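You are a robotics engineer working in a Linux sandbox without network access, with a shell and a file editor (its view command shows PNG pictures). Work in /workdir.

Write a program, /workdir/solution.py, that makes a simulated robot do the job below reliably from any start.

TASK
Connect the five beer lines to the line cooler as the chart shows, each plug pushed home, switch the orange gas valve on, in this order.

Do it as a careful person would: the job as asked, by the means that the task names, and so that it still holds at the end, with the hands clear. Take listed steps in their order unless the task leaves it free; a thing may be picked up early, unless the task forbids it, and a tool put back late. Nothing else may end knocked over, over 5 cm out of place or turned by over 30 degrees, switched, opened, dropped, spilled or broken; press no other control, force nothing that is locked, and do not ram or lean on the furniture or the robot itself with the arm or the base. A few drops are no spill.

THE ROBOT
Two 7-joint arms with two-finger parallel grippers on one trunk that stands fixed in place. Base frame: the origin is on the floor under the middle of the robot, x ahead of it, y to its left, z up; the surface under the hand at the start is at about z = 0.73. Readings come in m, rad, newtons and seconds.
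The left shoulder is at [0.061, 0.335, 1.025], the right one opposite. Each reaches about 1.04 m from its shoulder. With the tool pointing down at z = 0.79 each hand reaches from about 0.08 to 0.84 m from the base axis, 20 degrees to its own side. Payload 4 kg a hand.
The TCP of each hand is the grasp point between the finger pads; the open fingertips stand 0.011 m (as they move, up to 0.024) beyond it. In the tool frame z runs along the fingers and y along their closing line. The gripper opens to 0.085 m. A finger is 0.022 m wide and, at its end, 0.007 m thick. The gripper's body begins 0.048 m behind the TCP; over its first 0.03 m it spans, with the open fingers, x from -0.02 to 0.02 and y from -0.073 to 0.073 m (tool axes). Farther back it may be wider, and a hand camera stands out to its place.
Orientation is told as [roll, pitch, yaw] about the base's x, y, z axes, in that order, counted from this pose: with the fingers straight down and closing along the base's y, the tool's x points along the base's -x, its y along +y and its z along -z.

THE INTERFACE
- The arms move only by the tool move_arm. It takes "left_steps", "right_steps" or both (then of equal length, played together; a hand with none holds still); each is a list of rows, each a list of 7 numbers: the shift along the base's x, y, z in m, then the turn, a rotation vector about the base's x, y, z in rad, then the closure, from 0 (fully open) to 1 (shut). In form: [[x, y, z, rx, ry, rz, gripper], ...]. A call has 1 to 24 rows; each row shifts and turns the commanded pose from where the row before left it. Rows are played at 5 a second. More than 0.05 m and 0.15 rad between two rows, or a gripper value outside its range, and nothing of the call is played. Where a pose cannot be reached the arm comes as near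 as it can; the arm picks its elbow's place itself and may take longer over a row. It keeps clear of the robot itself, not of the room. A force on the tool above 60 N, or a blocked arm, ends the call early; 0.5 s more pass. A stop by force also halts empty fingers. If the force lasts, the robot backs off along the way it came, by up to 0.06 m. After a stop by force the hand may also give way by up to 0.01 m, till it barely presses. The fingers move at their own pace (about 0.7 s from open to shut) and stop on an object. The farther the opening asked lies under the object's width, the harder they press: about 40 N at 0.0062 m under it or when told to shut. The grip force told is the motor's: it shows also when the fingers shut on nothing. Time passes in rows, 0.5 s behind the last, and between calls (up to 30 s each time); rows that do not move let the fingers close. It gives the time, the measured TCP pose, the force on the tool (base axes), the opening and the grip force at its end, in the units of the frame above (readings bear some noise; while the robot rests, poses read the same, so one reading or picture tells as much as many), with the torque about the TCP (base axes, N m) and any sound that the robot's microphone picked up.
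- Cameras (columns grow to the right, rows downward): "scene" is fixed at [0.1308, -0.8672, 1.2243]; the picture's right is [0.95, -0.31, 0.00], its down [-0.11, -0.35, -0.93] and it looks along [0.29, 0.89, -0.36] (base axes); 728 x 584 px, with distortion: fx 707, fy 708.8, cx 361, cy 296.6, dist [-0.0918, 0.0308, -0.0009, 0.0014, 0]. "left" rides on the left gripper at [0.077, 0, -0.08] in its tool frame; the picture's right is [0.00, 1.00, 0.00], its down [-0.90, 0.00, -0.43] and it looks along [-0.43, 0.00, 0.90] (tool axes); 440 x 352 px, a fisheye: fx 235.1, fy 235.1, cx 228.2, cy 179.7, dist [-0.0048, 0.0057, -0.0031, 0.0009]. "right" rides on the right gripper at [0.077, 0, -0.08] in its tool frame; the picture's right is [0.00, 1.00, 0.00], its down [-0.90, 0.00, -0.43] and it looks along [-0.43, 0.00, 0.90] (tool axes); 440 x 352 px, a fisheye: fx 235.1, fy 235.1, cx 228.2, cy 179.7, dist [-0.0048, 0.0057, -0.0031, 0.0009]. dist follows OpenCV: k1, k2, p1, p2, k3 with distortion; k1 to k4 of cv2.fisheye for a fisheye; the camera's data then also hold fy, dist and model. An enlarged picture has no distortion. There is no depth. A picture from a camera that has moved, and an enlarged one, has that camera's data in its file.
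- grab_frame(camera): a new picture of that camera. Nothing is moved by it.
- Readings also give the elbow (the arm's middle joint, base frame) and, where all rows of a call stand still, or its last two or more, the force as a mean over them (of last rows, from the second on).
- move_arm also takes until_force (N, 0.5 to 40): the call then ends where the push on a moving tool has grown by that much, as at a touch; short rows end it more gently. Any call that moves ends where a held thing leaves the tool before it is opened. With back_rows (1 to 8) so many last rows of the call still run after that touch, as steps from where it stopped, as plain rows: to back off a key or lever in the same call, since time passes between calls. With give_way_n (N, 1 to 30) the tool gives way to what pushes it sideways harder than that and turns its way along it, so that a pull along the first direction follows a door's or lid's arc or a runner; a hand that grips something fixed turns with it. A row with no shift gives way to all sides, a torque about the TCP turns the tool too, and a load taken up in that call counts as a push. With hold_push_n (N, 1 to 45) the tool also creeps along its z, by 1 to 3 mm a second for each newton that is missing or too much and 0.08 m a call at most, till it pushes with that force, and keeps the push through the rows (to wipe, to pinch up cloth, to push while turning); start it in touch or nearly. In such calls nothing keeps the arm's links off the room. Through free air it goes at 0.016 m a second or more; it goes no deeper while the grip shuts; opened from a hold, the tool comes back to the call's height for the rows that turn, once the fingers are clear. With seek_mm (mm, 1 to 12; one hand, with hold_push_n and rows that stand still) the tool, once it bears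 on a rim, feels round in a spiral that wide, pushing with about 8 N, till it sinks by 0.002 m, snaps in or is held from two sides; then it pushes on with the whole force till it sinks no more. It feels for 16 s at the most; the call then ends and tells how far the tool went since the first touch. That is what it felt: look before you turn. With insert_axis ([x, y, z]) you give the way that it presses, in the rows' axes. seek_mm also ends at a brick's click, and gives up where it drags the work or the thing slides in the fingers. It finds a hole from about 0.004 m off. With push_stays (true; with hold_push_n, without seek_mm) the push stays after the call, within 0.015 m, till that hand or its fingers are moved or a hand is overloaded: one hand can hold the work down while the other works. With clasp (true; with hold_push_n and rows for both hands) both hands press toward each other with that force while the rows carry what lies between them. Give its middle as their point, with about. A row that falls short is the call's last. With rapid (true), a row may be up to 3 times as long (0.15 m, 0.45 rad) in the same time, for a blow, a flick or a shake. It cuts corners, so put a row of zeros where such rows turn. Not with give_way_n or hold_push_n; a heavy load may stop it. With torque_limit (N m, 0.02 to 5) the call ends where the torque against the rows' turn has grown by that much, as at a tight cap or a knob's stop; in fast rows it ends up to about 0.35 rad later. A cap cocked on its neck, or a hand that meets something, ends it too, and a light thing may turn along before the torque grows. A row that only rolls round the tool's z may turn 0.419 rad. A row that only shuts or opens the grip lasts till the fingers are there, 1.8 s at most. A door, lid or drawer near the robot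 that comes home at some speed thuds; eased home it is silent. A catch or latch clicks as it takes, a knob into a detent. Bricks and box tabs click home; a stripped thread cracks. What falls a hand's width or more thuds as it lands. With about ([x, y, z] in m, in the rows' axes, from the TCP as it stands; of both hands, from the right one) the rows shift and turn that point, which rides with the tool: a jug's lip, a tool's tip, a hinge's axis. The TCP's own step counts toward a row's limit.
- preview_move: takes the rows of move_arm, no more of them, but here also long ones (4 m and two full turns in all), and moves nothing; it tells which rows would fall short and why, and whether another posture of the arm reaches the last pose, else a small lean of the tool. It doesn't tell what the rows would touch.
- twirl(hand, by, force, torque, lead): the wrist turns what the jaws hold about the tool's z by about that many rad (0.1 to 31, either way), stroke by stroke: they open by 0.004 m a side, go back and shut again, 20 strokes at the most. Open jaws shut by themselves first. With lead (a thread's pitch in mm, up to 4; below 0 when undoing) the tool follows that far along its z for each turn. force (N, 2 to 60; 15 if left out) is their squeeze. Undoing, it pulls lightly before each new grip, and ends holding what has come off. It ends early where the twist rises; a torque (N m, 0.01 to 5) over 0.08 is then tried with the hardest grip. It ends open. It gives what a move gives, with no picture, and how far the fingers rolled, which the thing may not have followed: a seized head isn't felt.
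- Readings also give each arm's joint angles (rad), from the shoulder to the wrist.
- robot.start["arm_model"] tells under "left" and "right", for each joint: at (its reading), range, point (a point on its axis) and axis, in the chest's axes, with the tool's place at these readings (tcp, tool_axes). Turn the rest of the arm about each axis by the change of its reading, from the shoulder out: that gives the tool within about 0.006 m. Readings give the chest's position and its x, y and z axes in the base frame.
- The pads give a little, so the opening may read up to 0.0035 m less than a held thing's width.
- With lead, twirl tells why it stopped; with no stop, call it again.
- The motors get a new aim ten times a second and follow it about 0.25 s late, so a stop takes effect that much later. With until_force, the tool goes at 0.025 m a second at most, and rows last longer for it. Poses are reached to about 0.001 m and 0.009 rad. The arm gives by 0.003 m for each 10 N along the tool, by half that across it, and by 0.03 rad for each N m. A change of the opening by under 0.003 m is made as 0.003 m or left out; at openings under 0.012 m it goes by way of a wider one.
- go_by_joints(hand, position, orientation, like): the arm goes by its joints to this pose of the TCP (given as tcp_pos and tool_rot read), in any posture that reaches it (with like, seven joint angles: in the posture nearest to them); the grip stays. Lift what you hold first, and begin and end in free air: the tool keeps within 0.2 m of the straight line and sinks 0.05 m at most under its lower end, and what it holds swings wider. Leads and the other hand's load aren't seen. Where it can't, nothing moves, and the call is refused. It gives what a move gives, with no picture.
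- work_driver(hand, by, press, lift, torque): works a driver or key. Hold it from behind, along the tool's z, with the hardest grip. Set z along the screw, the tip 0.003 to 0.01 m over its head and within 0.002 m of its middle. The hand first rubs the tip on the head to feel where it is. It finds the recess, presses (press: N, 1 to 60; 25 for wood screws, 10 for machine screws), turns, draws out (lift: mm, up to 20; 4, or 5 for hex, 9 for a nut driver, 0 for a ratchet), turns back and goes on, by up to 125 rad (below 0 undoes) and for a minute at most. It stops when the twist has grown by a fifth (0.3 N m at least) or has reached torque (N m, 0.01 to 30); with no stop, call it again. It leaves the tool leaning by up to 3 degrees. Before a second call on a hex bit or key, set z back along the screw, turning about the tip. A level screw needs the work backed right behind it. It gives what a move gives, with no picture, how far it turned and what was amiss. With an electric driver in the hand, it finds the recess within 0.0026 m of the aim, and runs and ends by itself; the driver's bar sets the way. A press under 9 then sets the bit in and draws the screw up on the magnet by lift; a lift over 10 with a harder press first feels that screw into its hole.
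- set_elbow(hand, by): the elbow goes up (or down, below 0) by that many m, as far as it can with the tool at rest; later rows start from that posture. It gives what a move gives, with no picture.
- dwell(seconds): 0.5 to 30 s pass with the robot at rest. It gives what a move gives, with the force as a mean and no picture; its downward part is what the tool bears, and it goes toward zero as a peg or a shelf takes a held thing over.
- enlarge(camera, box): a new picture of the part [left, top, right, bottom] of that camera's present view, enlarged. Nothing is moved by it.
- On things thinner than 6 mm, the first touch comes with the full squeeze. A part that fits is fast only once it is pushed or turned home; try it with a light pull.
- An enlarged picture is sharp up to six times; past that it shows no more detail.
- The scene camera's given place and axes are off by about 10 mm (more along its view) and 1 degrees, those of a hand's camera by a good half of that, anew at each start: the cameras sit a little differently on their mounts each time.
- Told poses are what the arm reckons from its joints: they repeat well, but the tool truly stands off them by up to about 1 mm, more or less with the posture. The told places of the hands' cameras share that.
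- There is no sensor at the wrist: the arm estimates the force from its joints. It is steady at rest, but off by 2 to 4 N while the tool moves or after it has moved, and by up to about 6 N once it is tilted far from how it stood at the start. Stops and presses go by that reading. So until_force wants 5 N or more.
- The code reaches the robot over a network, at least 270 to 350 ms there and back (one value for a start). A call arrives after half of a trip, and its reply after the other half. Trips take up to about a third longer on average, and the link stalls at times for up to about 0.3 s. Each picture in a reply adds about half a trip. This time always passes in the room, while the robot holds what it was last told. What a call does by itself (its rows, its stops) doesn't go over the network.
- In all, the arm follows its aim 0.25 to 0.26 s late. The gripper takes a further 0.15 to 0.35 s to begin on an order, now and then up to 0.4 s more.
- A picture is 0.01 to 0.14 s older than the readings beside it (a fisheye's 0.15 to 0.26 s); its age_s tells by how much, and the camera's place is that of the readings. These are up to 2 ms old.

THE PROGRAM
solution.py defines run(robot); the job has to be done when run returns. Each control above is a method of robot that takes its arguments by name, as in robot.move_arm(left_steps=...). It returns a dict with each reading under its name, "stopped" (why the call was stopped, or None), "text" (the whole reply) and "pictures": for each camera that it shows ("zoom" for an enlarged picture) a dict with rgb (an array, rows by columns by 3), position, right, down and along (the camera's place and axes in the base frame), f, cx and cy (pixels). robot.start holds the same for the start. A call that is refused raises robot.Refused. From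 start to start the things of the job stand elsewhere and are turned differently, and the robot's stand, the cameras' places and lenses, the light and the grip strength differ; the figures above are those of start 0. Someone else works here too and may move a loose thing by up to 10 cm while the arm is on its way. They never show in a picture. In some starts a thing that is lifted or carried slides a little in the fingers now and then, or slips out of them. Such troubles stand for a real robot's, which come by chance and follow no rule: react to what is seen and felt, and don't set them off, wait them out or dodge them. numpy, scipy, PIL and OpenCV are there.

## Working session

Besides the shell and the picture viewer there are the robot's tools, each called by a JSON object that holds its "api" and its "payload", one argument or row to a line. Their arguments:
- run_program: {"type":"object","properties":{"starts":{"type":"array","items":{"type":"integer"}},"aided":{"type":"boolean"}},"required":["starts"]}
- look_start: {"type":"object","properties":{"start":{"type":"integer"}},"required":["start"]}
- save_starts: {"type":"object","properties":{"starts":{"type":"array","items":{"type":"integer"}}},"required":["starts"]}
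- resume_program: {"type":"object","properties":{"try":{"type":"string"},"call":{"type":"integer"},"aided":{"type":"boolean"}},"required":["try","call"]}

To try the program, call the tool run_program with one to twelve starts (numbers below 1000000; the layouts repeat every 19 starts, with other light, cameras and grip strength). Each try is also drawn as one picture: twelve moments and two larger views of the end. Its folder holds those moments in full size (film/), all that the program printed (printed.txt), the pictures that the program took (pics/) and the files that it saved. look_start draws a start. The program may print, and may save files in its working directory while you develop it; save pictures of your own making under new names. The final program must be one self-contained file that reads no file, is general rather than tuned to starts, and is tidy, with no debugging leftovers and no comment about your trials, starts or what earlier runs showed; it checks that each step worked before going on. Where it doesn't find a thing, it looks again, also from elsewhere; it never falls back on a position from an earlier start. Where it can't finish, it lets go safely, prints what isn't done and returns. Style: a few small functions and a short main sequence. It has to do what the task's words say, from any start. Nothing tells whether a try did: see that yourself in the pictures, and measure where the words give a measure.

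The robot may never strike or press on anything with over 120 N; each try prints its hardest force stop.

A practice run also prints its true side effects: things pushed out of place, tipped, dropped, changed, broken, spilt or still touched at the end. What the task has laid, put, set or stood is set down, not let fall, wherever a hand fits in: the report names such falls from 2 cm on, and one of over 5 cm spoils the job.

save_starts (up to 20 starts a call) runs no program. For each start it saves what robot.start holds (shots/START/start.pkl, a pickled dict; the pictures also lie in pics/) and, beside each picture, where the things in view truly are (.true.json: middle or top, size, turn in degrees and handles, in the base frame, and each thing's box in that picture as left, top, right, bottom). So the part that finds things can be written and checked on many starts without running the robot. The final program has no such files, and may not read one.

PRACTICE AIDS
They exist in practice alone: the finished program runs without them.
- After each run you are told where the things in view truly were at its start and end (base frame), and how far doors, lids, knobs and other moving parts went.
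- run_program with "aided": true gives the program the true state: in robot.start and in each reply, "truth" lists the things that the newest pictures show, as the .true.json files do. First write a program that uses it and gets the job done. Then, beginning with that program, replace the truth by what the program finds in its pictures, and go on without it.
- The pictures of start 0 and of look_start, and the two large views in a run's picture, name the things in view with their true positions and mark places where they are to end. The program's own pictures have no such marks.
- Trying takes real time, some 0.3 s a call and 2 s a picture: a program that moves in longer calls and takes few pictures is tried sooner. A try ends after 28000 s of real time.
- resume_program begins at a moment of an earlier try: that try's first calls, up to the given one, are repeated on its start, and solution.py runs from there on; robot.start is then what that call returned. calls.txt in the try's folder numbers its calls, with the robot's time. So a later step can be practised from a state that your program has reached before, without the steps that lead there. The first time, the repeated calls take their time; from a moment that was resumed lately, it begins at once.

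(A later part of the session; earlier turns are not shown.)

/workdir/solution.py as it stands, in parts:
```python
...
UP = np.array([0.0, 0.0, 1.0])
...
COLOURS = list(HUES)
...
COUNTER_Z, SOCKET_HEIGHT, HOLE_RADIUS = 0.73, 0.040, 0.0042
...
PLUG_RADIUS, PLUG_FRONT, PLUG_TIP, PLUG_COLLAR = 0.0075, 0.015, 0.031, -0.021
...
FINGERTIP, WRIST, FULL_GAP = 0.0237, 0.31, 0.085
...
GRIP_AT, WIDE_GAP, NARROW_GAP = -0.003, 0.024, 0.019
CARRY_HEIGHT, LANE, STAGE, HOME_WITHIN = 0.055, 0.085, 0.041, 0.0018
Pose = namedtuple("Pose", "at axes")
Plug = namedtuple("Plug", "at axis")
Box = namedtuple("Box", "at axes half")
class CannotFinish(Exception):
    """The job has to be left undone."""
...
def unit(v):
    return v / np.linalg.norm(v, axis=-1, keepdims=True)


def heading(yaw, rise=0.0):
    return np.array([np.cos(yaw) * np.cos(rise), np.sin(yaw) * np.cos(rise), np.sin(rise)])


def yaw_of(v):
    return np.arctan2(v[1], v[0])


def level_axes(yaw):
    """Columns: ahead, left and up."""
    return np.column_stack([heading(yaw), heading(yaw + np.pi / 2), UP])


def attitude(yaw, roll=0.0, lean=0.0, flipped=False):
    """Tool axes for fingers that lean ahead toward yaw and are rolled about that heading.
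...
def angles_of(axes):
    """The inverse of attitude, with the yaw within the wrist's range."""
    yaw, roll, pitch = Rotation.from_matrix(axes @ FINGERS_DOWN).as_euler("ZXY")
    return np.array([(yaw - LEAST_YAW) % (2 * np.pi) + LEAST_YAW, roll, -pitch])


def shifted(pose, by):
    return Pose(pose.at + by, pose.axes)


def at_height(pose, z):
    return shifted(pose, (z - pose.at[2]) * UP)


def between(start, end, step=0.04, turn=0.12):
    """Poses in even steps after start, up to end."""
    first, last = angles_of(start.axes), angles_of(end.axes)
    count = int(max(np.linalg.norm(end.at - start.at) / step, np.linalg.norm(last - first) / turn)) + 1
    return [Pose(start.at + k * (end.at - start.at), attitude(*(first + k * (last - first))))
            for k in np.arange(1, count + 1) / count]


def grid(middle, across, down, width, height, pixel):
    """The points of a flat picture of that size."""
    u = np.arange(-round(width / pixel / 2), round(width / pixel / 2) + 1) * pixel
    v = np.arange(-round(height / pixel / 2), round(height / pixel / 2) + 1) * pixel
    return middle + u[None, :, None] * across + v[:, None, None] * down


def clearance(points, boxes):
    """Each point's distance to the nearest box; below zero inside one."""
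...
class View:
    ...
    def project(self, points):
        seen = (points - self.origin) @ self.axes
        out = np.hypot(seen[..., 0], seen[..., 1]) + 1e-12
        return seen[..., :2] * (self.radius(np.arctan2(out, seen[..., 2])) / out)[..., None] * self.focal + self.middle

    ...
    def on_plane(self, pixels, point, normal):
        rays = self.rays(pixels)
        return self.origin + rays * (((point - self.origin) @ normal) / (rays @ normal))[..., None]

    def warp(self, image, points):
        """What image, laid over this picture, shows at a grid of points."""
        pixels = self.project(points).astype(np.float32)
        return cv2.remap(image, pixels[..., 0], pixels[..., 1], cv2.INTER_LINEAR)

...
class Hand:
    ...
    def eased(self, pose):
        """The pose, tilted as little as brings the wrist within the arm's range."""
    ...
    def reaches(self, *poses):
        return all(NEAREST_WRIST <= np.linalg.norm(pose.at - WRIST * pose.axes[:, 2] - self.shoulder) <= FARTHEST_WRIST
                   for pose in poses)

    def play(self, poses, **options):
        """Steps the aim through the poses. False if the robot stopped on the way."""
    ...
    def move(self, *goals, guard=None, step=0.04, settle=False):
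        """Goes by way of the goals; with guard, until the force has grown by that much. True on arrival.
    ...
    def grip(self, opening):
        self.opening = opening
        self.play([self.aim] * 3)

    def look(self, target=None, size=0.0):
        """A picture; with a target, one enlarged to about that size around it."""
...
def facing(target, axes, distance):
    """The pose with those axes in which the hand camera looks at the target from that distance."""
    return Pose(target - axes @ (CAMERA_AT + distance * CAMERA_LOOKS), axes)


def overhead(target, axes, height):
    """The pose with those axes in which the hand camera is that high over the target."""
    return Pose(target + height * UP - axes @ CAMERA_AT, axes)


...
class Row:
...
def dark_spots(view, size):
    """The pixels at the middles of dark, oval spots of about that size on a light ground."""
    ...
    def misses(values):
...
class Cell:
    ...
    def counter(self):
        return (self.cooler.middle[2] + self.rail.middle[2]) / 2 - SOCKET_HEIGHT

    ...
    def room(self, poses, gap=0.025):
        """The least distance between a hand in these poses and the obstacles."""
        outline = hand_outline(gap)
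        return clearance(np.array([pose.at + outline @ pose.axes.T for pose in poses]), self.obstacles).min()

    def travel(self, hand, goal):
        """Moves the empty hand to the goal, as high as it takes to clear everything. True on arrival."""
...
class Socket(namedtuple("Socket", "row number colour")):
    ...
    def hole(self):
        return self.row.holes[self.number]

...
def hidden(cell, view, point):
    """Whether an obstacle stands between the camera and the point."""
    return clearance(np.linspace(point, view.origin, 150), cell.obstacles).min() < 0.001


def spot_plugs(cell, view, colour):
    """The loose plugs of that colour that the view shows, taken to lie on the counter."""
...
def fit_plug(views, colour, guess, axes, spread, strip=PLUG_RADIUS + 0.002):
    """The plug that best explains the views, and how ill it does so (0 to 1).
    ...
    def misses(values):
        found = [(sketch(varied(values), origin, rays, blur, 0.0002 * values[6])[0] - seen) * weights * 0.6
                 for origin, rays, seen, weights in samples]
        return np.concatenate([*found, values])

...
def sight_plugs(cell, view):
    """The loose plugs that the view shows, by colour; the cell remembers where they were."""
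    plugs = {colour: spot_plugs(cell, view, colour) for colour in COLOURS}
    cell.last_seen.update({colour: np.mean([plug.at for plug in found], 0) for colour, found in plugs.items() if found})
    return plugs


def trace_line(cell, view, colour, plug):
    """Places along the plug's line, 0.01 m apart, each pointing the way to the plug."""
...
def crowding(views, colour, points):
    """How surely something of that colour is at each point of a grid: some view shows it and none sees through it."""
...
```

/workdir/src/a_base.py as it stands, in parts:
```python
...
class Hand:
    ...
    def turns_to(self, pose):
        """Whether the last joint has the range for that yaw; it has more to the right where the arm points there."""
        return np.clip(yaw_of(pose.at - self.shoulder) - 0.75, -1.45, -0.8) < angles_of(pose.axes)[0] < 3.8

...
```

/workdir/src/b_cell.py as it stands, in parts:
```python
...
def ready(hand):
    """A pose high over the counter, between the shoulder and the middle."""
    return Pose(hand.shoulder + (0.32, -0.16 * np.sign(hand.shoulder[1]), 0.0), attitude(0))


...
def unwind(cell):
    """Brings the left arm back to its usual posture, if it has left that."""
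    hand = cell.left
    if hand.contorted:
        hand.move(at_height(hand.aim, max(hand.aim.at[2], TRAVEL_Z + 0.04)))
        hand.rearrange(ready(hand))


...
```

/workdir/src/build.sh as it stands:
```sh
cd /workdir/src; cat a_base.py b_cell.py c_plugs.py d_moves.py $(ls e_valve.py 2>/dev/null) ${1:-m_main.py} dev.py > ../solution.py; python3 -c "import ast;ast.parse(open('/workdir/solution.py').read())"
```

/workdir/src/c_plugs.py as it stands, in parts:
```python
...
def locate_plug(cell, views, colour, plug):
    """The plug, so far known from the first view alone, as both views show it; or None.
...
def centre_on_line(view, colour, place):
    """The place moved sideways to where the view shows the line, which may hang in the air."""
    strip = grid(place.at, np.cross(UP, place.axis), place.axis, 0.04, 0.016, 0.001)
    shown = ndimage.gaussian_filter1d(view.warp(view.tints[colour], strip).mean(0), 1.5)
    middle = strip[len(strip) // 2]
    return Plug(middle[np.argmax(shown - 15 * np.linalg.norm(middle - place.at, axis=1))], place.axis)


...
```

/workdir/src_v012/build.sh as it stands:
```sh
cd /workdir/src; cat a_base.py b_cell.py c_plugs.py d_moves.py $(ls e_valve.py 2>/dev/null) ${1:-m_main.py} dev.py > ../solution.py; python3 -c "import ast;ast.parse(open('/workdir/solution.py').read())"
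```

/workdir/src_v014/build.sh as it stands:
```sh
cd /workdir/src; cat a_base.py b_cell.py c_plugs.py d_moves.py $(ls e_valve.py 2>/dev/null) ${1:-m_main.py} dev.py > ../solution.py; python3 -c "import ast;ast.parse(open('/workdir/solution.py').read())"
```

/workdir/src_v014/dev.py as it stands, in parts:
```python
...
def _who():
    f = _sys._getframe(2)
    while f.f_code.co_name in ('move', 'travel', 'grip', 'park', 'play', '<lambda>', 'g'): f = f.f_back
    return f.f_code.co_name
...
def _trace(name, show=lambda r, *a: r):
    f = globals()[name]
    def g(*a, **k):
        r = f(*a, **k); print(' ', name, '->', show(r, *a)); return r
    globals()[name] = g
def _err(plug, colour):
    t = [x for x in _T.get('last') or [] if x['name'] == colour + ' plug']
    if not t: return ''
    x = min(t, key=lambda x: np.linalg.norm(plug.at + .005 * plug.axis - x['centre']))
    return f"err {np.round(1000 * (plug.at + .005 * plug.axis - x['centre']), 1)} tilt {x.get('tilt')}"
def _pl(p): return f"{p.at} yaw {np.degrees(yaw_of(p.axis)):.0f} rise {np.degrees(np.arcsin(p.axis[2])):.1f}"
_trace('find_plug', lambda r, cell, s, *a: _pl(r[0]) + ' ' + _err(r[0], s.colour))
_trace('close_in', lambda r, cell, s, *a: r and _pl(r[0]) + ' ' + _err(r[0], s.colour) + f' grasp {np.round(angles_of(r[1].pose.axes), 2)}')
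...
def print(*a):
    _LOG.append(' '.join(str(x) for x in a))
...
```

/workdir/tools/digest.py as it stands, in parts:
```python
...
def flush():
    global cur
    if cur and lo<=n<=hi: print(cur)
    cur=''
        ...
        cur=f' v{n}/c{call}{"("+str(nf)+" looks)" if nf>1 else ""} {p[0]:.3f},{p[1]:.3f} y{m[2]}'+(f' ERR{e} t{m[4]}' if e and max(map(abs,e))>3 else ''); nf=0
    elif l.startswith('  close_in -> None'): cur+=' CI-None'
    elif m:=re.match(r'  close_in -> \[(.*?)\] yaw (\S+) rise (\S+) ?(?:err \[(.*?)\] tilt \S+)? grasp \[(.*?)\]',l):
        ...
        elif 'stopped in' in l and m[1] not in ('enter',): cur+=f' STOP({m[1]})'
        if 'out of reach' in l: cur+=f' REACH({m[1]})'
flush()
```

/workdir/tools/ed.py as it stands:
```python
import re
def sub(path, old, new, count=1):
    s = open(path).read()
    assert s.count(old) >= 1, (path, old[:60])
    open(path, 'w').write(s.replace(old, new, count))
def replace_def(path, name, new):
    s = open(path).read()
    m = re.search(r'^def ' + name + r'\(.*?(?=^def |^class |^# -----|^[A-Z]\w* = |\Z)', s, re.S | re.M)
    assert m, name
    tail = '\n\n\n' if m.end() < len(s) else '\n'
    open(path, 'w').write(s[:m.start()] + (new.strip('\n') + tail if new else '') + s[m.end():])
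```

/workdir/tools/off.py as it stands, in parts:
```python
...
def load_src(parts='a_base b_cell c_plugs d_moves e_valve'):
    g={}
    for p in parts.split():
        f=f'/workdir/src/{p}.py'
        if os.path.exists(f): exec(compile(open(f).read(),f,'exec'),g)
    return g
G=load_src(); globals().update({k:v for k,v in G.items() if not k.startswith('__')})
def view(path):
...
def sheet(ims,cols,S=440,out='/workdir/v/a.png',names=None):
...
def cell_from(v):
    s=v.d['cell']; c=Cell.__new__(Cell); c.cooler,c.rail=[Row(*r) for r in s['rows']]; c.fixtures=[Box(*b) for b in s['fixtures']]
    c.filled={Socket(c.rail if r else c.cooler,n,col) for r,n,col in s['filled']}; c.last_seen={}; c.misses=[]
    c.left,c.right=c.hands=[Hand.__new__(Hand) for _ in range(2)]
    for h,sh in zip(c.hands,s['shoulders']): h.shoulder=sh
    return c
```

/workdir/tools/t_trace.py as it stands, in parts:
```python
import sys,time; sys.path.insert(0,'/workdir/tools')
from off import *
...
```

```bash
cd /workdir/src; cat > d_moves.py <<'EOF'


# ---------------------------------------------------------------- holding a plug

Grasp = namedtuple("Grasp", "cost pose")


class Landing(namedtuple("Landing", "cost shift side gap retreat", defaults=(0, 0, 0, WIDE_GAP, 0))):
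    """A way to a grasp: down at the side, across just over the plug, down beside it, and along it by the shift.

    The retreat then draws the plug out from under the lines that lie across it.
    """

    def poses(self, grasp):
        down = shifted(grasp, self.shift)
        return shifted(hover(down, 0.0175), self.side), hover(down, 0.0175), down


def hover(pose, height=0.075):
    return shifted(pose, -height * pose.axes[:, 2])


def in_hand(pose, held):
    """Where a plug that is given in tool axes is when the hand has that pose."""
    return Plug(pose.at + pose.axes @ held.at, pose.axes @ held.axis)


def as_held(pose, plug):
    """The plug in tool axes, once the fingers have closed on it in that pose."""
    return Plug((plug.at - pose.at) @ pose.axes * (1, 0, 1), unit(plug.axis @ pose.axes * (1, 0, 1)))


def tipped(held, by):
    """The held plug, turned about its tip so that it calls for that much more lean of the hand."""
    axis = unit(held.axis + (0, 0, by))
    return Plug(held.at + PLUG_TIP * (held.axis - axis), axis)


def holding(held, plug, roll):
    """The hand's pose that brings the held plug to the place of that level one."""
    axes = attitude(yaw_of(plug.axis), roll, np.arcsin(held.axis[2]), flipped=held.axis[0] > 0)
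    return Pose(plug.at - axes @ held.at, axes)


def home_pose(cell, socket, held):
    """The pose, rolled as little as the arm allows, that has the held plug home in the socket; or None."""
    inward = socket.row.inward
    for roll in sorted(np.linspace(-0.6, 0.6, 13), key=abs):
        home = holding(held, socket.plug(), roll)
        if cell.left.reaches(shifted(home, -(STAGE + 0.004) * inward), shifted(home, 0.03 * inward)):
            if cell.room([home], 2 * PLUG_RADIUS) > 0.001:
                return home
    return None


def grasp_pose(cell, plug, flipped, roll, lean):
    """The pose that takes the plug as deep as the counter allows; None if the pads would not get round it."""
    axes = attitude(yaw_of(plug.axis), roll, lean + np.arcsin(plug.axis[2]), flipped)
    middle = plug.at + (GRIP_AT + 0.02 * max(lean - 0.35, 0)) * plug.axis
    corner = np.abs(axes[2, :2]) @ (0.011, NARROW_GAP / 2 + 0.007)
    bite = min(0.005, (middle[2] - cell.counter - 0.0005 - corner) / -axes[2, 2])
    return Pose(middle - (FINGERTIP - bite) * axes[:, 2], axes) if bite + 0.0055 * abs(axes[2, 0]) > -0.0005 else None


def feasible(cell, pose):
    way = [pose, hover(pose, 0.035), hover(pose)]
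    return cell.left.turns_to(pose) and cell.left.reaches(*way) and cell.room(way, WIDE_GAP) > 0.003


def plan_grasp(cell, socket, plug):
    """The best way to take the plug such that it can go into the socket, even if it tips a little; or None."""
    options = [(abs(roll) + abs(lean - 0.35) + 0.3 * flipped, flipped, roll, lean) for flipped, roll, lean
               in itertools.product((False, True), (0, 0.09, -0.09), (0.28, 0.35, 0.39, 0.46, 0.57, 0.68))]
    for cost, *stance in sorted(options):
        pose = grasp_pose(cell, plug, *stance)
        if pose and feasible(cell, pose):
            if all(home_pose(cell, socket, tipped(as_held(pose, plug), by)) for by in (0, -0.04)):
                return Grasp(cost, pose)
    return None


def plan_hold(cell, place):
    """The best way to take hold of a plug or a line just to pull it, or None."""
    options = [(abs(skew) + abs(roll) + 0.5 * abs(lean), skew, flipped, roll, lean) for skew, flipped, roll, lean
               in itertools.product((0, 0.25, -0.25, 0.5, -0.5), (False, True), np.linspace(-0.45, 0.45, 11), (0, 0.2, -0.2))]
    for cost, skew, *stance in sorted(options):
        pose = grasp_pose(cell, Plug(place.at, heading(yaw_of(place.axis) + skew)), *stance)
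        if pose and feasible(cell, pose):
            return Grasp(cost, pose)
    return None


def obstruction(cell, views, colour, plug, pose, neighbours):
    """Places round the plug (along it, aside), and how surely something lies there or hangs over them.

    Over is meant the way that the fingers come.
    """
    along, aside = (part.ravel() for part in np.meshgrid(np.arange(-0.06, 0.05, 0.002), np.arange(-0.054, 0.055, 0.002)))
    floor = plug.at + np.c_[along, aside] @ level_axes(yaw_of(plug.axis)).T[:2]
    heights = np.arange(0.002, 0.056, 0.003)
    points = floor + (cell.counter + heights - plug.at[2])[:, None, None] * pose.axes[:, 2] / pose.axes[2, 2]
    taken = np.max([crowding(views, name, points) * ((name != colour) | (np.abs(aside) > 0.011)) for name in COLOURS], 0)
    boxes = [Box(other.at + 0.005 * other.axis, level_axes(yaw_of(other.axis)), np.array([0.026, 0.006, 0.02]))
             for other in neighbours if np.linalg.norm((other.at - plug.at)[:2]) > 0.012]
    lying = np.maximum(taken[heights < 0.016].max(0), clearance(floor, boxes) < 0)
    return along, aside, lying, taken[heights > 0.018].max(0)


def landings(cell, views, colour, plug, pose, neighbours):
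    """Ways to bring the fingers down beside the plug, best first."""
    along, aside, lying, hanging = obstruction(cell, views, colour, plug, pose, neighbours)
    ahead, left, _ = level_axes(yaw_of(plug.axis)).T
    gaps = (WIDE_GAP, NARROW_GAP) if abs(pose.axes[2, 1]) < 0.05 else (NARROW_GAP,)
    crossings = along[(np.maximum(lying, hanging) > 0.5) & (np.abs(aside) < 0.0135)]
    found = []
    for shift, side in itertools.product((0, -0.012, -0.024, -0.036, 0.012, 0.024, 0.036), (0, 0.03, -0.03)):
        retreat = np.max(PLUG_TIP + 0.012 - crossings[crossings > shift], initial=0)
        way = Landing(0, shift * ahead, side * left, WIDE_GAP, -min(retreat, 0.06) * ahead)
        if (shift or side) and not all(feasible(cell, other) for other in way.poses(pose)):
            continue
        beside = np.abs(along - GRIP_AT - shift) < 0.0125
        for gap in gaps:
            cost = (2 * lying[beside & (np.abs(np.abs(aside) - gap / 2 - 0.0035) < 0.004)].mean()
                    + 3 * hanging[beside & (np.abs(aside - side) < gap / 2 + 0.008)].mean()
                    + 3 * abs(shift) + 4 * abs(side) + 0.03 * np.sign(shift) ** 2 + 0.02 * (shift > 0)
                    + 0.02 * (gap == NARROW_GAP))
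            found.append(way._replace(cost=cost, gap=gap))
    return sorted(found, key=lambda way: way.cost)


def seize(cell, pose, landing):
    """Goes that way to the pose and closes. True if it got there and the fingers closed on something."""
    hand, (entry, over, down) = cell.left, landing.poses(pose)
    hand.opening = landing.gap
    cell.travel(hand, hover(entry, 0.04))
    if not hand.move(entry, over, down, guard=7, step=0.004) and np.linalg.norm(hand.pose.at - down.at) > 0.005:
        return False
    if np.any(landing.shift):
        hand.move(at_height(pose, max(pose.at[2], hand.pose.at[2]) + 0.0005), guard=10)
    if np.linalg.norm(hand.pose.at - pose.at) > 0.0055:
        return False
    hand.grip(0)
    return hand.gap > 0.001


def holds_plug(hand):
    return 0.012 < hand.gap < 0.0172


def measure_held(pose, view, colour, held, worst=0.15):
    """The held plug as the view shows it; None if it is gone or has slid too far for a safe hold."""
    plug = in_hand(pose, held)
    axes = np.column_stack([plug.axis, pose.axes[:, 1], np.cross(plug.axis, pose.axes[:, 1])])
    fits = [fit_plug([view], colour, Plug(plug.at + slip * plug.axis, plug.axis), axes,
                     (0.003, 0.001, 0.0014, 0, 0.05, 0), 0.005) for slip in (0, 0.008, -0.008)]
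    seen, misfit = min(fits, key=lambda fit: fit[1] + 2 * np.linalg.norm(fit[0].at - plug.at))
    print('SLID', np.round(1000 * (seen.at - plug.at) @ axes, 1), _err(seen, colour), 'misfit', [round(float(f[1]), 3) for f in fits])  # DEV
    if misfit > worst or (np.abs((seen.at - plug.at) @ axes) > (0.004, 0.003, 0.003)).any():
        return None
    return Plug((seen.at - pose.at) @ pose.axes, seen.axis @ pose.axes)


def let_go(cell):
    """Opens as wide as there is room for and draws the fingers back."""
    hand = cell.left
    hand.grip(0.04 if cell.room([hand.pose], 0.04) > 0.002 else WIDE_GAP)
    hand.move(hover(hand.aim, 0.05), settle=True)


# ---------------------------------------------------------------- moving a plug to a better place

def on_counter(cell, back, side):
    """The place that far in front of the cooler's ports and to their left."""
    return cell.cooler.middle - back * cell.cooler.inward + side * cell.cooler.left - SOCKET_HEIGHT * UP


def before_sockets(cell, point):
    """How far the point is in front of the sockets."""
    return (cell.cooler.middle - point) @ cell.cooler.inward


def look_down(cell, place, turn=0):
    """Brings the left hand's camera high over the place; turn picks one of several ways to stand."""
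    unwind(cell)
    poses = [cell.left.eased(overhead(place, attitude(cell.cooler.yaw + yaw, lean=-0.15), height))
             for height in (0.3, 0.38) for yaw in np.roll((1.3, 2.4, 0.3), turn)]
    cell.travel(cell.left, next((pose for pose in poses if cell.room([pose]) > 0.015), ready(cell.left)))


def failures(cell, place, within=0.025):
    """How often the hand has come away empty from there."""
    return sum(np.linalg.norm((miss - place.at)[:2]) < within for miss in cell.misses)


def dragged(plug, hold, way):
    """Where the plug goes when it, or its line, is held at that point and shifted that way."""
    tether, lead = (plug.at - hold) * (1, 1, 0), (plug.at - hold - way) * (1, 1, 0)
    if np.linalg.norm(tether) < 0.05:
        return Plug(plug.at + way, plug.axis)
    return Plug(plug.at - max(np.linalg.norm(lead) - np.linalg.norm(tether), 0) * unit(lead), unit(lead))


def choose_pull(cell, socket, view, plug, line, pose):
    """The shift of a hand in that pose that brings the plug to a clear place where it can be taken; or None."""
    colours, others, options = view.others(None), view.others(socket.colour), []
    hold = at_height(shifted(pose, FINGERTIP * pose.axes[:, 2]), plug.at[2]).at
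    anchors = [other.hole for other in cell.filled if other.colour == socket.colour]
    for reach, bearing in itertools.product((0.06, 0.09, 0.13, 0.18), np.linspace(-np.pi, np.pi, 16, endpoint=False)):
        way = reach * heading(yaw_of(plug.axis) + bearing)
        end = dragged(plug, hold, way)
        patch = grid(end.at, *level_axes(yaw_of(end.axis)).T[:2], 0.06, 0.05, 0.002)
        foreign = np.min([np.linalg.norm((patch - place.at)[..., :2], axis=-1) for place in [plug, *line]], 0) > 0.01
        lane = grid(hold + way / 2, *level_axes(yaw_of(way)).T[:2], reach + 0.02, 0.03, 0.002)
        clutter = ((view.warp(colours, patch) * foreign).mean() + 0.5 * view.warp(others, lane).mean()
                   + 0.2 * (1 - view.warp(np.ones_like(colours), patch).mean()))
        stretch = sum(np.linalg.norm(hold + way - at) + np.linalg.norm(hold - plug.at) - 0.38 for at in anchors)
        back = before_sockets(cell, end.at)
        if 0.04 < back < 0.22 and np.linalg.norm(end.at - plug.at) > 0.045:
            options.append((0.4 * reach + 0.02 * np.cos(bearing) + 0.4 * clutter + max(0.1 - back, 0) + max(stretch, 0)
                            + 0.03 * failures(cell, end), way))
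    best, most = None, 0
    for _, way in sorted(options, key=lambda option: option[0]):
        if feasible(cell, shifted(pose, way)) and cell.room(between(pose, shifted(pose, way), 0.02)) > 0.001:
            takeable = sum(bool(plan_grasp(cell, socket, dragged(plug, hold, k * way))) for k in (0.6, 1))
            if takeable == 2:
                return way
            if takeable + 1 > most:
                best, most = way, takeable + 1
    return best


def pull(cell, colour, plug, way):
    """Shifts what the hand holds, the plug or its line, that way and just clear of the counter."""
    hand, start = cell.left, cell.left.pose
    print('PULL', plug.at, np.round(angles_of(start.axes), 2), way)  # DEV
    hand.move(shifted(start, 0.004 * UP), shifted(start, way + 0.004 * UP), guard=10)
    cell.last_seen[colour] = dragged(plug, start.at, hand.pose.at - start.at).at


def lay_down(cell, socket, held):
    """Sets the plug that the hand holds, however poorly, down in a clear place, and lets go."""
    hand, colour = cell.left, socket.colour
    if hand.gap > 0.001:
        out = max(0.09 - before_sockets(cell, in_hand(hand.aim, held).at), 0) * (hand.aim.at[2] > cell.counter + 0.045)
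        hand.move(shifted(hand.aim, -out * cell.cooler.inward), guard=12)
        view, seen = hand.look(), in_hand(hand.pose, held)
        plug = Plug(np.r_[seen.at[:2], cell.counter + PLUG_RADIUS], heading(yaw_of(seen.axis)))
        way = choose_pull(cell, socket, view, plug, trace_line(cell, view, colour, seen), hand.pose)
        if way is not None:
            pull(cell, colour, plug, way)
        hand.move(at_height(hand.aim, cell.counter + 0.028), guard=7)
    cell.last_seen[colour] = hand.pose.at - FINGERTIP * UP
    let_go(cell)


def holds_along(cell, view, colour, places, neighbours):
    """Those of the places, on a plug and then along its line, that can be held, with their poses; best first."""
    options = []
    for number, place in enumerate(places):
        if before_sockets(cell, place.at) < 0.25 and (hold := plan_hold(cell, place)):
            across = hold.pose.axes[:, 0]
            place = Plug(place.at, heading(yaw_of(across * np.sign(across @ place.axis))))
            landing = landings(cell, [view], colour, place, hold.pose, neighbours if number else [])[0]
            cost = hold.cost + landing.cost + 0.04 * number + 0.4 * failures(cell, place, 0.012)
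            options.append((cost, place, hold.pose))
    return [option[1:] for option in sorted(options, key=lambda option: option[0])]


def pull_clear(cell, socket, view, plug, line, neighbours):
    """Pulls a plug that can't be taken where it lies to a better place, by its body or else by its line."""
    hand, colour = cell.left, socket.colour
    for place, pose in holds_along(cell, view, colour, [plug, *line[1::2]], neighbours):
        if (way := choose_pull(cell, socket, view, plug, line, pose)) is not None:
            cell.travel(hand, hover(pose))
            views = [view, hand.look(place.at, 0.15)]
            centred = centre_on_line(views[1], colour, place)
            pose = shifted(pose, centred.at - place.at)
            print('HOLD', place.at, np.round(1000 * (centred.at - place.at)))  # DEV
            if feasible(cell, pose) and seize(cell, pose, landings(cell, views, colour, centred, pose, neighbours)[0]):
                pull(cell, colour, plug, way)
            let_go(cell)
            cell.misses.append(place.at)
            return
    print('NOTE no hold', len(line))  # DEV


def free_plug(cell, socket, plug, neighbours, turn):
    """Looks for the line of a plug that lies badly, at either of its ends, and pulls the plug clear."""
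    look_down(cell, plug.at - 0.05 * plug.axis - 0.05 * cell.cooler.inward, turn)
    view = cell.left.look(plug.at - 0.06 * plug.axis, 0.48)
    ends = [(end, trace_line(cell, view, socket.colour, end)) for end in (plug, Plug(plug.at, -plug.axis))]
    pull_clear(cell, socket, view, *ends[len(ends[0][1]) < 4 < len(ends[1][1])], neighbours)


def fetch_end(cell, socket, turn):
    """Follows a line from its connected plug to where it goes out of sight, and pulls that end into the open."""
    for other in [other for other in cell.filled if other.colour == socket.colour]:
        look_down(cell, other.hole - 0.14 * other.row.inward - SOCKET_HEIGHT * UP, turn)
        view = cell.left.look()
        line = [Plug(place.at, -place.axis) for place in trace_line(cell, view, socket.colour, other.plug(), 64)[::-1]]
        print('NOTE fetch', len(line), line and line[0].at)  # DEV
        if len(line) > 12:
            pull_clear(cell, socket, view, Plug(line[0].at + 0.005 * UP, line[0].axis), line[3:-8][:25], [])


# ---------------------------------------------------------------- taking a plug from the counter

def difficulty(cell, socket, view, plug, neighbours):
    """What it would cost to take that plug."""
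    grasp = plan_grasp(cell, socket, plug)
    cost = grasp.cost + landings(cell, [view], socket.colour, plug, grasp.pose, neighbours)[0].cost if grasp else 2
    return cost + 0.2 * failures(cell, plug, 0.012)


def choose_plug(cell, socket, view, plugs, neighbours):
    """Of a line's two plugs, one that is easy to take and whose way to the socket doesn't cross the other's line."""
    passed = np.mean([(plug.at - socket.hole) @ socket.row.left for plug in plugs]) > 0
    return min(plugs, key=lambda plug: difficulty(cell, socket, view, plug, neighbours)
               + (5 if passed else -5) * before_sockets(cell, plug.at))


def find_plug(cell, socket, turn):
    """Looks down on the counter, first where the line was last seen, for a loose plug for the socket.

    Gives it, the view and all loose plugs in that; or None.
    """
    places = [on_counter(cell, back, side) for back, side in
              ((0.13, -0.25), (0.13, -0.05), (0.13, 0.15), (0.13, -0.43), (0.13, 0.3), (0.04, -0.15), (0.04, 0.1))]
    if socket.colour in cell.last_seen:
        places.sort(key=lambda place: np.linalg.norm(place - cell.last_seen[socket.colour]))
        places.insert(0, np.r_[cell.last_seen[socket.colour][:2], cell.counter])
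    for place in places:
        look_down(cell, place, turn)
        for target in (place, None):
            view = cell.left.look(target, 0.36)
            plugs = sight_plugs(cell, view)
            if plugs[socket.colour]:
                neighbours = sum(plugs.values(), [])
                return choose_plug(cell, socket, view, plugs[socket.colour], neighbours), view, neighbours
    return None


def close_in(cell, socket, plug, view):
    """Hovers over the plug and measures it from two views. Gives it, its grasp and those views, or None."""
    hand, colour = cell.left, socket.colour
    for _ in range(3):
        grasp = plan_grasp(cell, socket, plug)
        if not grasp or not cell.travel(hand, hover(grasp.pose)):
            return None
        views = [view, hand.look(plug.at, 0.15)]
        if located := locate_plug(cell, views, colour, plug):
            grasp = plan_grasp(cell, socket, located)
            return grasp and (located, grasp, views)
        seen = spot_plugs(cell, views[1], colour)
        if not seen:
            return None
        plug, view = min(seen, key=lambda other: np.linalg.norm(other.at - plug.at)), views[1]
    return None


def pick_up(cell, socket, plug, pose, landing):
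    """Takes the plug in that pose. Gives it in the tool's axes; a poor hold only moves it to a better place."""
    hand = cell.left
    if not seize(cell, pose, landing):
        return let_go(cell)
    held = as_held(hand.pose, plug)
    if not (holds_plug(hand) and measure_held(hand.pose, hand.look(plug.at, 0.09), socket.colour, held, 0.25)):
        return lay_down(cell, socket, held)
    drawn = shifted(hand.aim, landing.retreat + 0.003 * UP)
    if np.any(landing.retreat) and feasible(cell, drawn):
        hand.move(shifted(hand.aim, 0.003 * UP), drawn, guard=10)
    return held


def take_plug(cell, socket, attempt):
    """Takes a loose plug for the socket. Gives it in the tool's axes, or None if the hand is empty again."""
    cell.left.opening = WIDE_GAP
    found = find_plug(cell, socket, attempt // 2)
    if not found:
        return fetch_end(cell, socket, attempt)
    plug, overview, neighbours = found
    tries, held = failures(cell, plug), None
    closer = tries % 3 < 2 and close_in(cell, socket, plug, overview)
    ways = landings(cell, closer[2], socket.colour, closer[0], closer[1].pose, neighbours) if closer else []
    print('WAYS', [(round(float(w.cost), 2), round(float(w.shift @ plug.axis), 3), round(float(np.cross(plug.axis, w.side)[2]), 3), w.gap, round(float(np.linalg.norm(w.retreat)), 3)) for w in ways[:4]])  # DEV
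    if ways and (ways[0].cost < 0.35 or tries % 3):
        held = pick_up(cell, socket, closer[0], closer[1].pose, ways[tries // 2 % len(ways)])
    elif ways or tries or not plan_grasp(cell, socket, plug):
        free_plug(cell, socket, plug, neighbours, tries)
    if not held:
        cell.misses.append(plug.at)
    return held


# ---------------------------------------------------------------- connecting a plug

def carry(cell, socket, held, home):
    """Brings the held plug, low and along the front of the units, before the socket. True on arrival.

    If a line catches on the way, it goes back.
    """
    hand, inward = cell.left, socket.row.inward
    height = cell.counter + CARRY_HEIGHT
    start = in_hand(hand.pose, held).at
    lifted = shifted(hand.aim, (height - start[2]) * UP)
    back = min(0.0, (socket.hole - start) @ inward - LANE) * inward
    turned = holding(held, Plug(np.r_[(start + back)[:2], height], inward), 0)
    before = shifted(home, (PLUG_FRONT - LANE) * inward + (height - socket.hole[2]) * UP)
    if hand.move(lifted, shifted(lifted, back), turned, before, shifted(home, -STAGE * inward), guard=12, settle=True):
        return True
    if holds_plug(hand) and hand.reply["stopped"]:
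        hand.move(shifted(lifted, back), guard=15)
    return False


def see_hole(view, socket):
    """Where the view shows the socket's hole; its surveyed place if it is hidden."""
    spots = dark_spots(view, 2 * HOLE_RADIUS * view.focal[0] / np.linalg.norm(socket.hole - view.origin))
    seen = [point for point in view.on_plane(spots, socket.hole, socket.row.inward)
            if np.linalg.norm(point - socket.hole) < 0.003]
    return seen[0] if seen else socket.hole


def take_aim(cell, socket, held):
    """The pose that has the plug home, by a picture of the hole and of the plug in the hand; or None."""
    view = cell.left.look(socket.plug(STAGE - 0.008).at, 0.09)
    held = measure_held(cell.left.pose, view, socket.colour, held)
    for by in (0, 0.03, -0.03, 0.06) if held else ():
        if home := home_pose(cell, socket, tipped(held, by)):
            print('HOLE', np.round(1000 * (see_hole(view, socket) - socket.hole), 1), by)  # DEV
            return shifted(home, see_hole(view, socket) - socket.hole)
    return None


def enter(hand, home, inward):
    """Puts the plug's tip into the hole, feeling for it if need be. True if it is in."""
    hand.move(shifted(home, -0.019 * inward), guard=7)
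    if holds_plug(hand):
        hand.move(shifted(home, -0.009 * inward), guard=7, step=0.002)
    if holds_plug(hand) and (home.at - hand.pose.at) @ inward > 0.012:
        print('RIM', np.round(1000 * (hand.pose.at - home.at), 1))  # DEV
        hand.play([hand.aim] * 2, hold_push_n=9, seek_mm=5, insert_axis=inward.tolist())
    return holds_plug(hand) and (home.at - hand.pose.at) @ inward < 0.012


def push_home(hand, inward, rest):
    """Pushes harder step by step, giving way sideways, until the plug snaps in; then eases off. True if it did."""
    for _ in range(9):
        force = hand.force - rest
        if "snap" in hand.reply["text"] or not holds_plug(hand):
            break
        if not hand.play([shifted(hand.aim, 0.004 * inward + 0.0005 * (force - (force @ inward) * inward))]):
            break
    snapped = "snap" in hand.reply["text"]
    print('PUSHED', hand.force - rest, force, snapped)  # DEV
    hand.play([hand.pose] * 2)
    return snapped


def plug_in(cell, socket, held):
    """Carries the held plug to the socket, pushes it in and lets go. True if it snapped home."""
    hand, inward = cell.left, socket.row.inward
    home = home_pose(cell, socket, held)
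    if home and carry(cell, socket, held, home) and (home := take_aim(cell, socket, held)):
        rest = hand.force
        if enter(hand, home, inward) or not holds_plug(hand):
            snapped = push_home(hand, inward, rest)
            let_go(cell)
            cell.filled.add(socket)
            cell.last_seen[socket.colour] = cell.last_seen.get(socket.colour, home.at) if snapped else home.at
            return snapped
    lay_down(cell, socket, held)
    return False


def shortfall(socket, plug):
    """How far the plug is short of home."""
    return (socket.plug().at - plug.at) @ socket.row.inward if plug else np.inf


def seated_plug(views, socket):
    """The plug that the views show in the socket, or None. It takes two to tell one that isn't home."""
    axes, drooping = level_axes(socket.row.yaw), heading(socket.row.yaw, 0.19)
    plug, misfit = fit_plug(views[-1:], socket.colour, socket.plug(), axes, (0.004, 0.001, 0.0002, 0, 0.01, 0.01), 0.005)
    print('HOME', socket.colour, np.round(1000 * (plug.at - socket.plug().at), 1), [round(float(misfit), 3)])  # DEV
    if misfit < 0.17 and abs(shortfall(socket, plug)) < HOME_WITHIN:
        return plug
    if len(views) < 2:
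        return None
    guesses = socket.plug(0.003), Plug(socket.hole - (PLUG_FRONT + 0.011) * drooping, drooping)
    plug, misfit = min((fit_plug(views[-2:], socket.colour, guess, axes, (0.004, 0.001, 0.0003, 0, turn, turn), 0.005)
                        for guess, turn in zip(guesses, (0.02, 0.06))), key=lambda fit: fit[1])
    print('HOME', socket.colour, np.round(1000 * (plug.at - socket.plug().at), 1), [round(float(misfit), 3), 2])  # DEV
    return plug if misfit < 0.17 and plug.at[2] > socket.hole[2] - 0.012 else None


def sight_socket(cell, socket):
    """The plug in the socket, from as many sides as it takes to see it; or None."""
    views = []
    unwind(cell)
    for yaw, lean in ((0, 0.15), (0.7, 0.15), (-0.6, 0.3), (0, 0.6)):
        pose = cell.left.eased(facing(socket.plug().at, attitude(socket.row.yaw + yaw, lean=lean), 0.21))
        if cell.room([pose], cell.left.opening) > 0.005 and cell.travel(cell.left, pose):
            views.append(cell.left.look(socket.plug().at, 0.09))
            if plug := seated_plug(views, socket):
                return plug
    return None


def push_again(cell, socket, plug):
    """Takes hold of a plug that sits in its socket and pushes it on, or puts it in anew. True if it snapped home."""
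    hand, snapped = cell.left, False
    cell.filled.discard(socket)
    home = home_pose(cell, socket, as_held(grasp_pose(cell, plug, False, 0, 0.39), plug))
    if home:
        pose = grasp_pose(cell, plug, False, angles_of(home.axes)[1], 0.39)
        if seize(cell, pose, Landing()) and holds_plug(hand):
            if shortfall(socket, plug) > 0.006 and hand.move(shifted(pose, -0.025 * plug.axis), guard=10):
                return plug_in(cell, socket, as_held(pose, plug))
            snapped = push_home(hand, socket.row.inward, hand.force)
        let_go(cell)
    cell.filled.add(socket)
    return snapped


def connect(cell, socket):
    """Gets a plug of the socket's colour home in it, whatever it holds at first."""
    cell.misses.clear()
    for attempt in range(16):
        plug = sight_socket(cell, socket) if socket in cell.filled else None
        if not plug:
            cell.filled.discard(socket)
            held = take_plug(cell, socket, attempt)
            if held and plug_in(cell, socket, held):
                return
        elif shortfall(socket, plug) < HOME_WITHIN or push_again(cell, socket, plug):
            return
    raise CannotFinish(f"the {socket.colour} line could not be connected")


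def connect_lines(cell, lines):
    """Connects first the lines whose plugs lie where the connected lines will come to hang."""
    for side in (0.15, -0.25):
        look_down(cell, on_counter(cell, 0.14, side))
        sight_plugs(cell, cell.left.look())
    slack, waiting = on_counter(cell, 0.2, -0.24), list(lines)
    while waiting:
        colour = min(waiting, key=lambda name: np.linalg.norm(cell.last_seen.get(name, slack + 1) - slack))
        waiting.remove(colour)
        for socket in lines[colour]:
            print('=== SOCKET', socket.colour, socket.hole)  # DEV
            connect(cell, socket)


def check_lines(cell, lines):
    """Looks at every socket, and mends what is amiss, until all ten plugs are seen to be home."""
    sockets = sorted(itertools.chain(*lines.values()), key=lambda socket: -socket.hole[1])
    for _ in range(3):
        amiss = [socket for socket in sockets if shortfall(socket, sight_socket(cell, socket)) > HOME_WITHIN]
        if not amiss:
            return
        for socket in amiss:
            print('=== AMISS', socket.colour, socket.hole)  # DEV
            connect(cell, socket)
    raise CannotFinish("not every plug stays home")
EOF
python3 - <<'EOF'
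import sys; sys.path.insert(0,'/workdir/tools')
from ed import *
sub('dev.py', "_trace('find_plug', lambda r, cell, s, *a: _pl(r[0]) + ' ' + _err(r[0], s.colour))", "_trace('find_plug', lambda r, cell, s, *a: r and _pl(r[0]) + ' ' + _err(r[0], s.colour))")
sub('dev.py', "in ('move', 'travel', 'grip', 'park', 'play', '<lambda>', 'g')", "in ('move', 'travel', 'grip', 'play', '<lambda>', 'g')")
sub('../tools/digest.py', "    elif l.startswith('  close_in -> None'): cur+=' CI-None'", "    elif l.startswith('  find_plug -> None'): flush(); cur=f' v{n}/c{call} NOTFOUND'; nf=0\n    elif l.startswith('  close_in -> None'): cur+=' CI-None'\n    elif l.startswith('HOLD'): cur+=' '+re.sub(r'(\\.\\d\\d)\\d+',r'\\1',re.sub(r' +',' ',l))\n    elif (m:=re.match(r'HOLE .* (\\S+)$',l)) and m[1]!='0': cur+=' tipped'+m[1]")
sub('../tools/digest.py', "    elif l.startswith('PULL'): cur+=' '+re.sub(r'(\\.\\d\\d)\\d+',r'\\1',re.sub(r' +',' ',l))", "    elif l.startswith('PULL'): cur+=' PULL['+re.sub(r'(\\.\\d\\d)\\d+',r'\\1',re.sub(r' +',' ',l.split('[')[-1]))")
sub('../tools/digest.py', "        if 'out of reach' in l:", "        if m[1]=='lay_down' and 'LAY' not in cur[-40:]: cur+=' LAY'\n        if m[1]=='rearrange' and n>20: cur+=' ~'\n        if 'out of reach' in l:")
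sub('../tools/off.py', "G=load_src();", "G=load_src(); G['_err']=G['_pl']=lambda *a:'';")
EOF
sh build.sh; python3 -m pyflakes ../solution.py 2>&1 | head
cat > ../tools/t_pull.py <<'EOF'
import sys,time; sys.path.insert(0,'/workdir/tools')
from off import *
import re
ims=[];names=[]
for run in sys.argv[1:]:
    log=open(f'/workdir/runs/{run}/log.txt').read().split('\n'); seen=[]
    for l in log:
        if l.startswith('==='): col=l.split()[2]; hole=np.array(re.search(r'\[(.*)\]',l)[1].split(),float)
        if m:=re.match(r'  find_plug -> \[(.*?)\] yaw (\S+)',l): plug=Plug(np.array([float(x) for x in m[1].split()]),heading(np.radians(float(m[2]))))
        if (m:=re.match(r'  PIC (v\d+_(pull_clear|free_plug))',l)) and not any(np.linalg.norm(plug.at-p)<0.012 for p in seen):
            v=view(f'/workdir/runs/{run}/{m[1]}')
            if v.rgb.shape[0]!=v.rgb.shape[1] and 0: continue
            seen.append(plug.at); c=cell_from(v); t=time.time()
            s=min([Socket(r,k,col) for r in (c.cooler,c.rail) for k in range(5)],key=lambda s:np.linalg.norm(s.hole-hole))
            ends=[(e,trace_line(c,v,col,e)) for e in (plug,Plug(plug.at,-plug.axis))]; plug,line=ends[len(ends[0][1])<4<len(ends[1][1])]
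            im=np.ascontiguousarray(v.rgb.clip(0,255).astype(np.uint8)); P=lambda p:tuple(int(x) for x in v.project(p))
            for place,pose in holds_along(c,v,col,[plug,*line[1::2]],[]):
                way=choose_pull(c,s,v,plug,line,pose)
                if way is not None:
                    cv2.arrowedLine(im,P(place.at),P(place.at+way),(255,255,255),2); e=dragged(plug,place.at,way); cv2.arrowedLine(im,P(e.at-.02*e.axis),P(e.at+.03*e.axis),(255,128,0),2); break
            cv2.circle(im,P(plug.at),5,(0,255,255),1)
            ims.append(im[::-1,::-1]); names.append(f'{run} {m[1][:4]} {bool(plan_grasp(c,s,plug))} {time.time()-t:.1f}s')
sheet(ims[:12],4,380,names=names)
EOF
cd ..; python3 tools/t_pull.py 014_start18 014_start7 014_start3 014_start11 014_start5
```

```text
python3.13: No module named pyflakes
```

View /workdir/v/a.png

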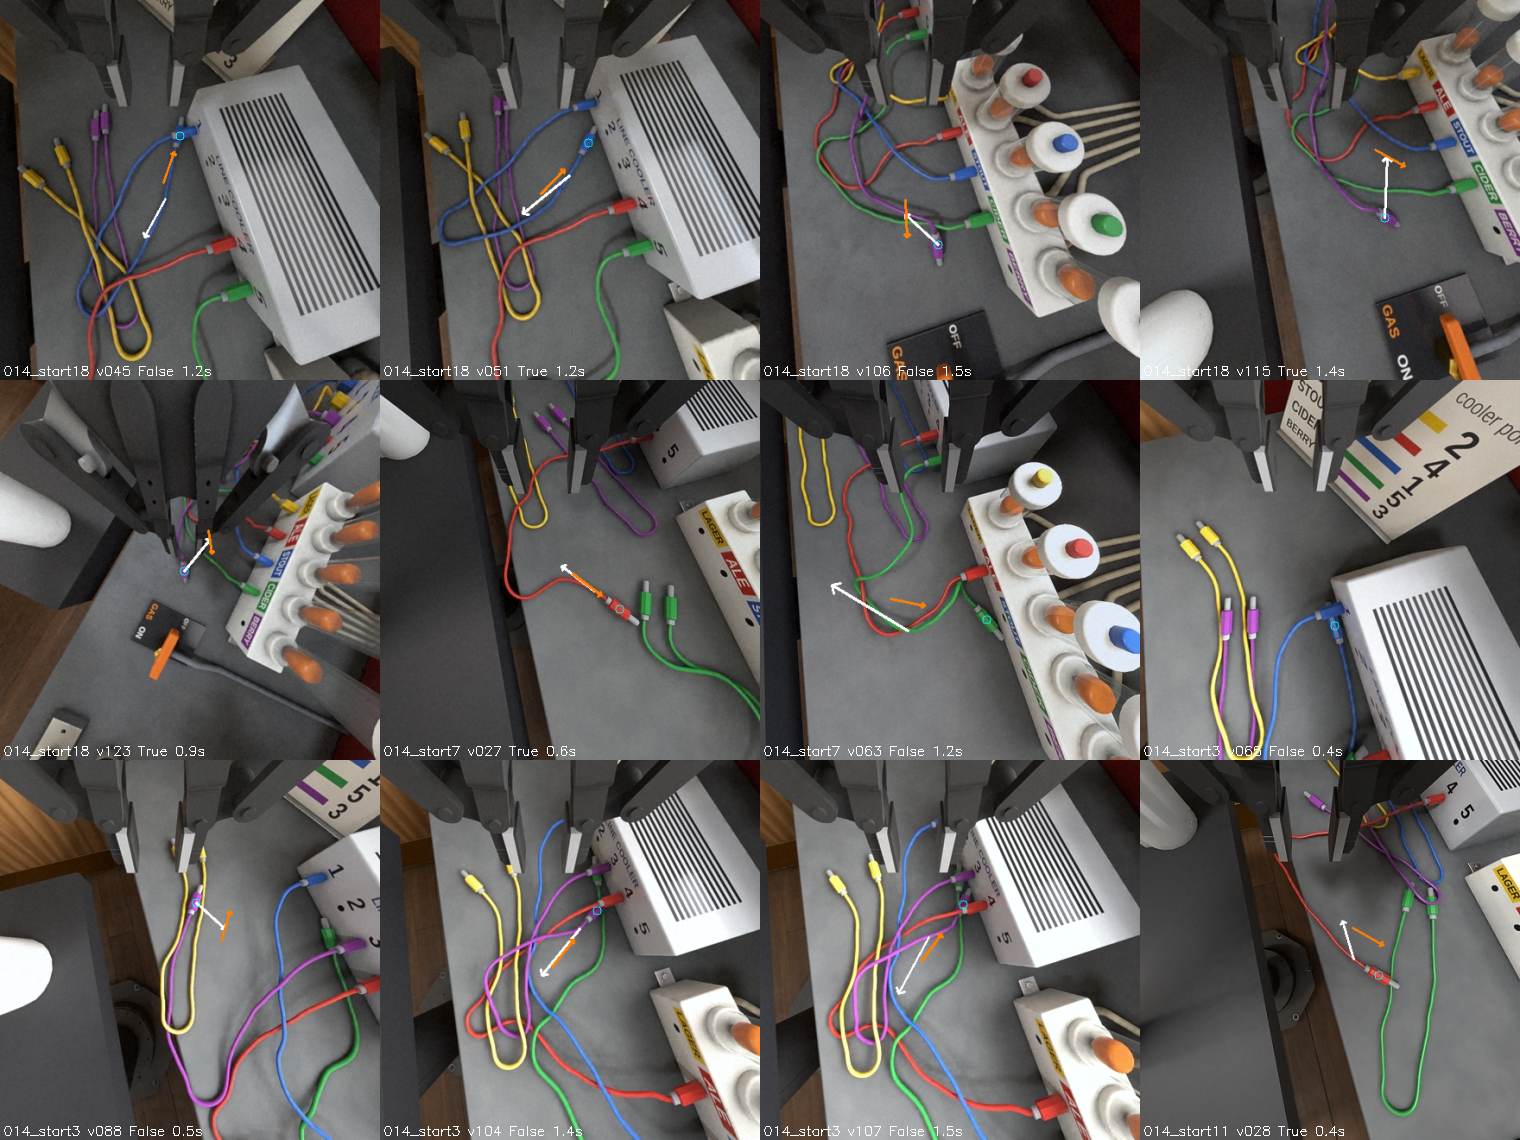

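```bash
cd /workdir/src; python3 - <<'EOF'
import sys; sys.path.insert(0,'/workdir/tools')
from ed import *
sub('d_moves.py', "            cell.last_seen[socket.colour] = cell.last_seen.get(socket.colour, home.at) if snapped else home.at\n", "            if not snapped:\n                cell.last_seen[socket.colour] = home.at\n")
EOF
cat > ../tools/lint.py <<'EOF'
import sys,dis,builtins,ast,re
p=sys.argv[1] if len(sys.argv)>1 else '/workdir/solution.py'
src=open(p).read(); code=compile(src,p,'exec')
defined={i.argval for i in dis.get_instructions(code) if i.opname in('STORE_NAME','STORE_GLOBAL')}; used=set()
def walk(c):
    for i in dis.get_instructions(c):
        if i.opname in('LOAD_GLOBAL','LOAD_NAME'):
            used.add(i.argval)
            if i.opname=='LOAD_GLOBAL' and i.argval not in defined and not hasattr(builtins,i.argval): print('undefined',i.argval,c.co_name)
    for k in c.co_consts:
        if hasattr(k,'co_code'): walk(k)
walk(code); print('unused',sorted(x for x in defined-used if not x.startswith('_')))
EOF
sh build.sh; python3 ../tools/lint.py
```

```text
unused []
```

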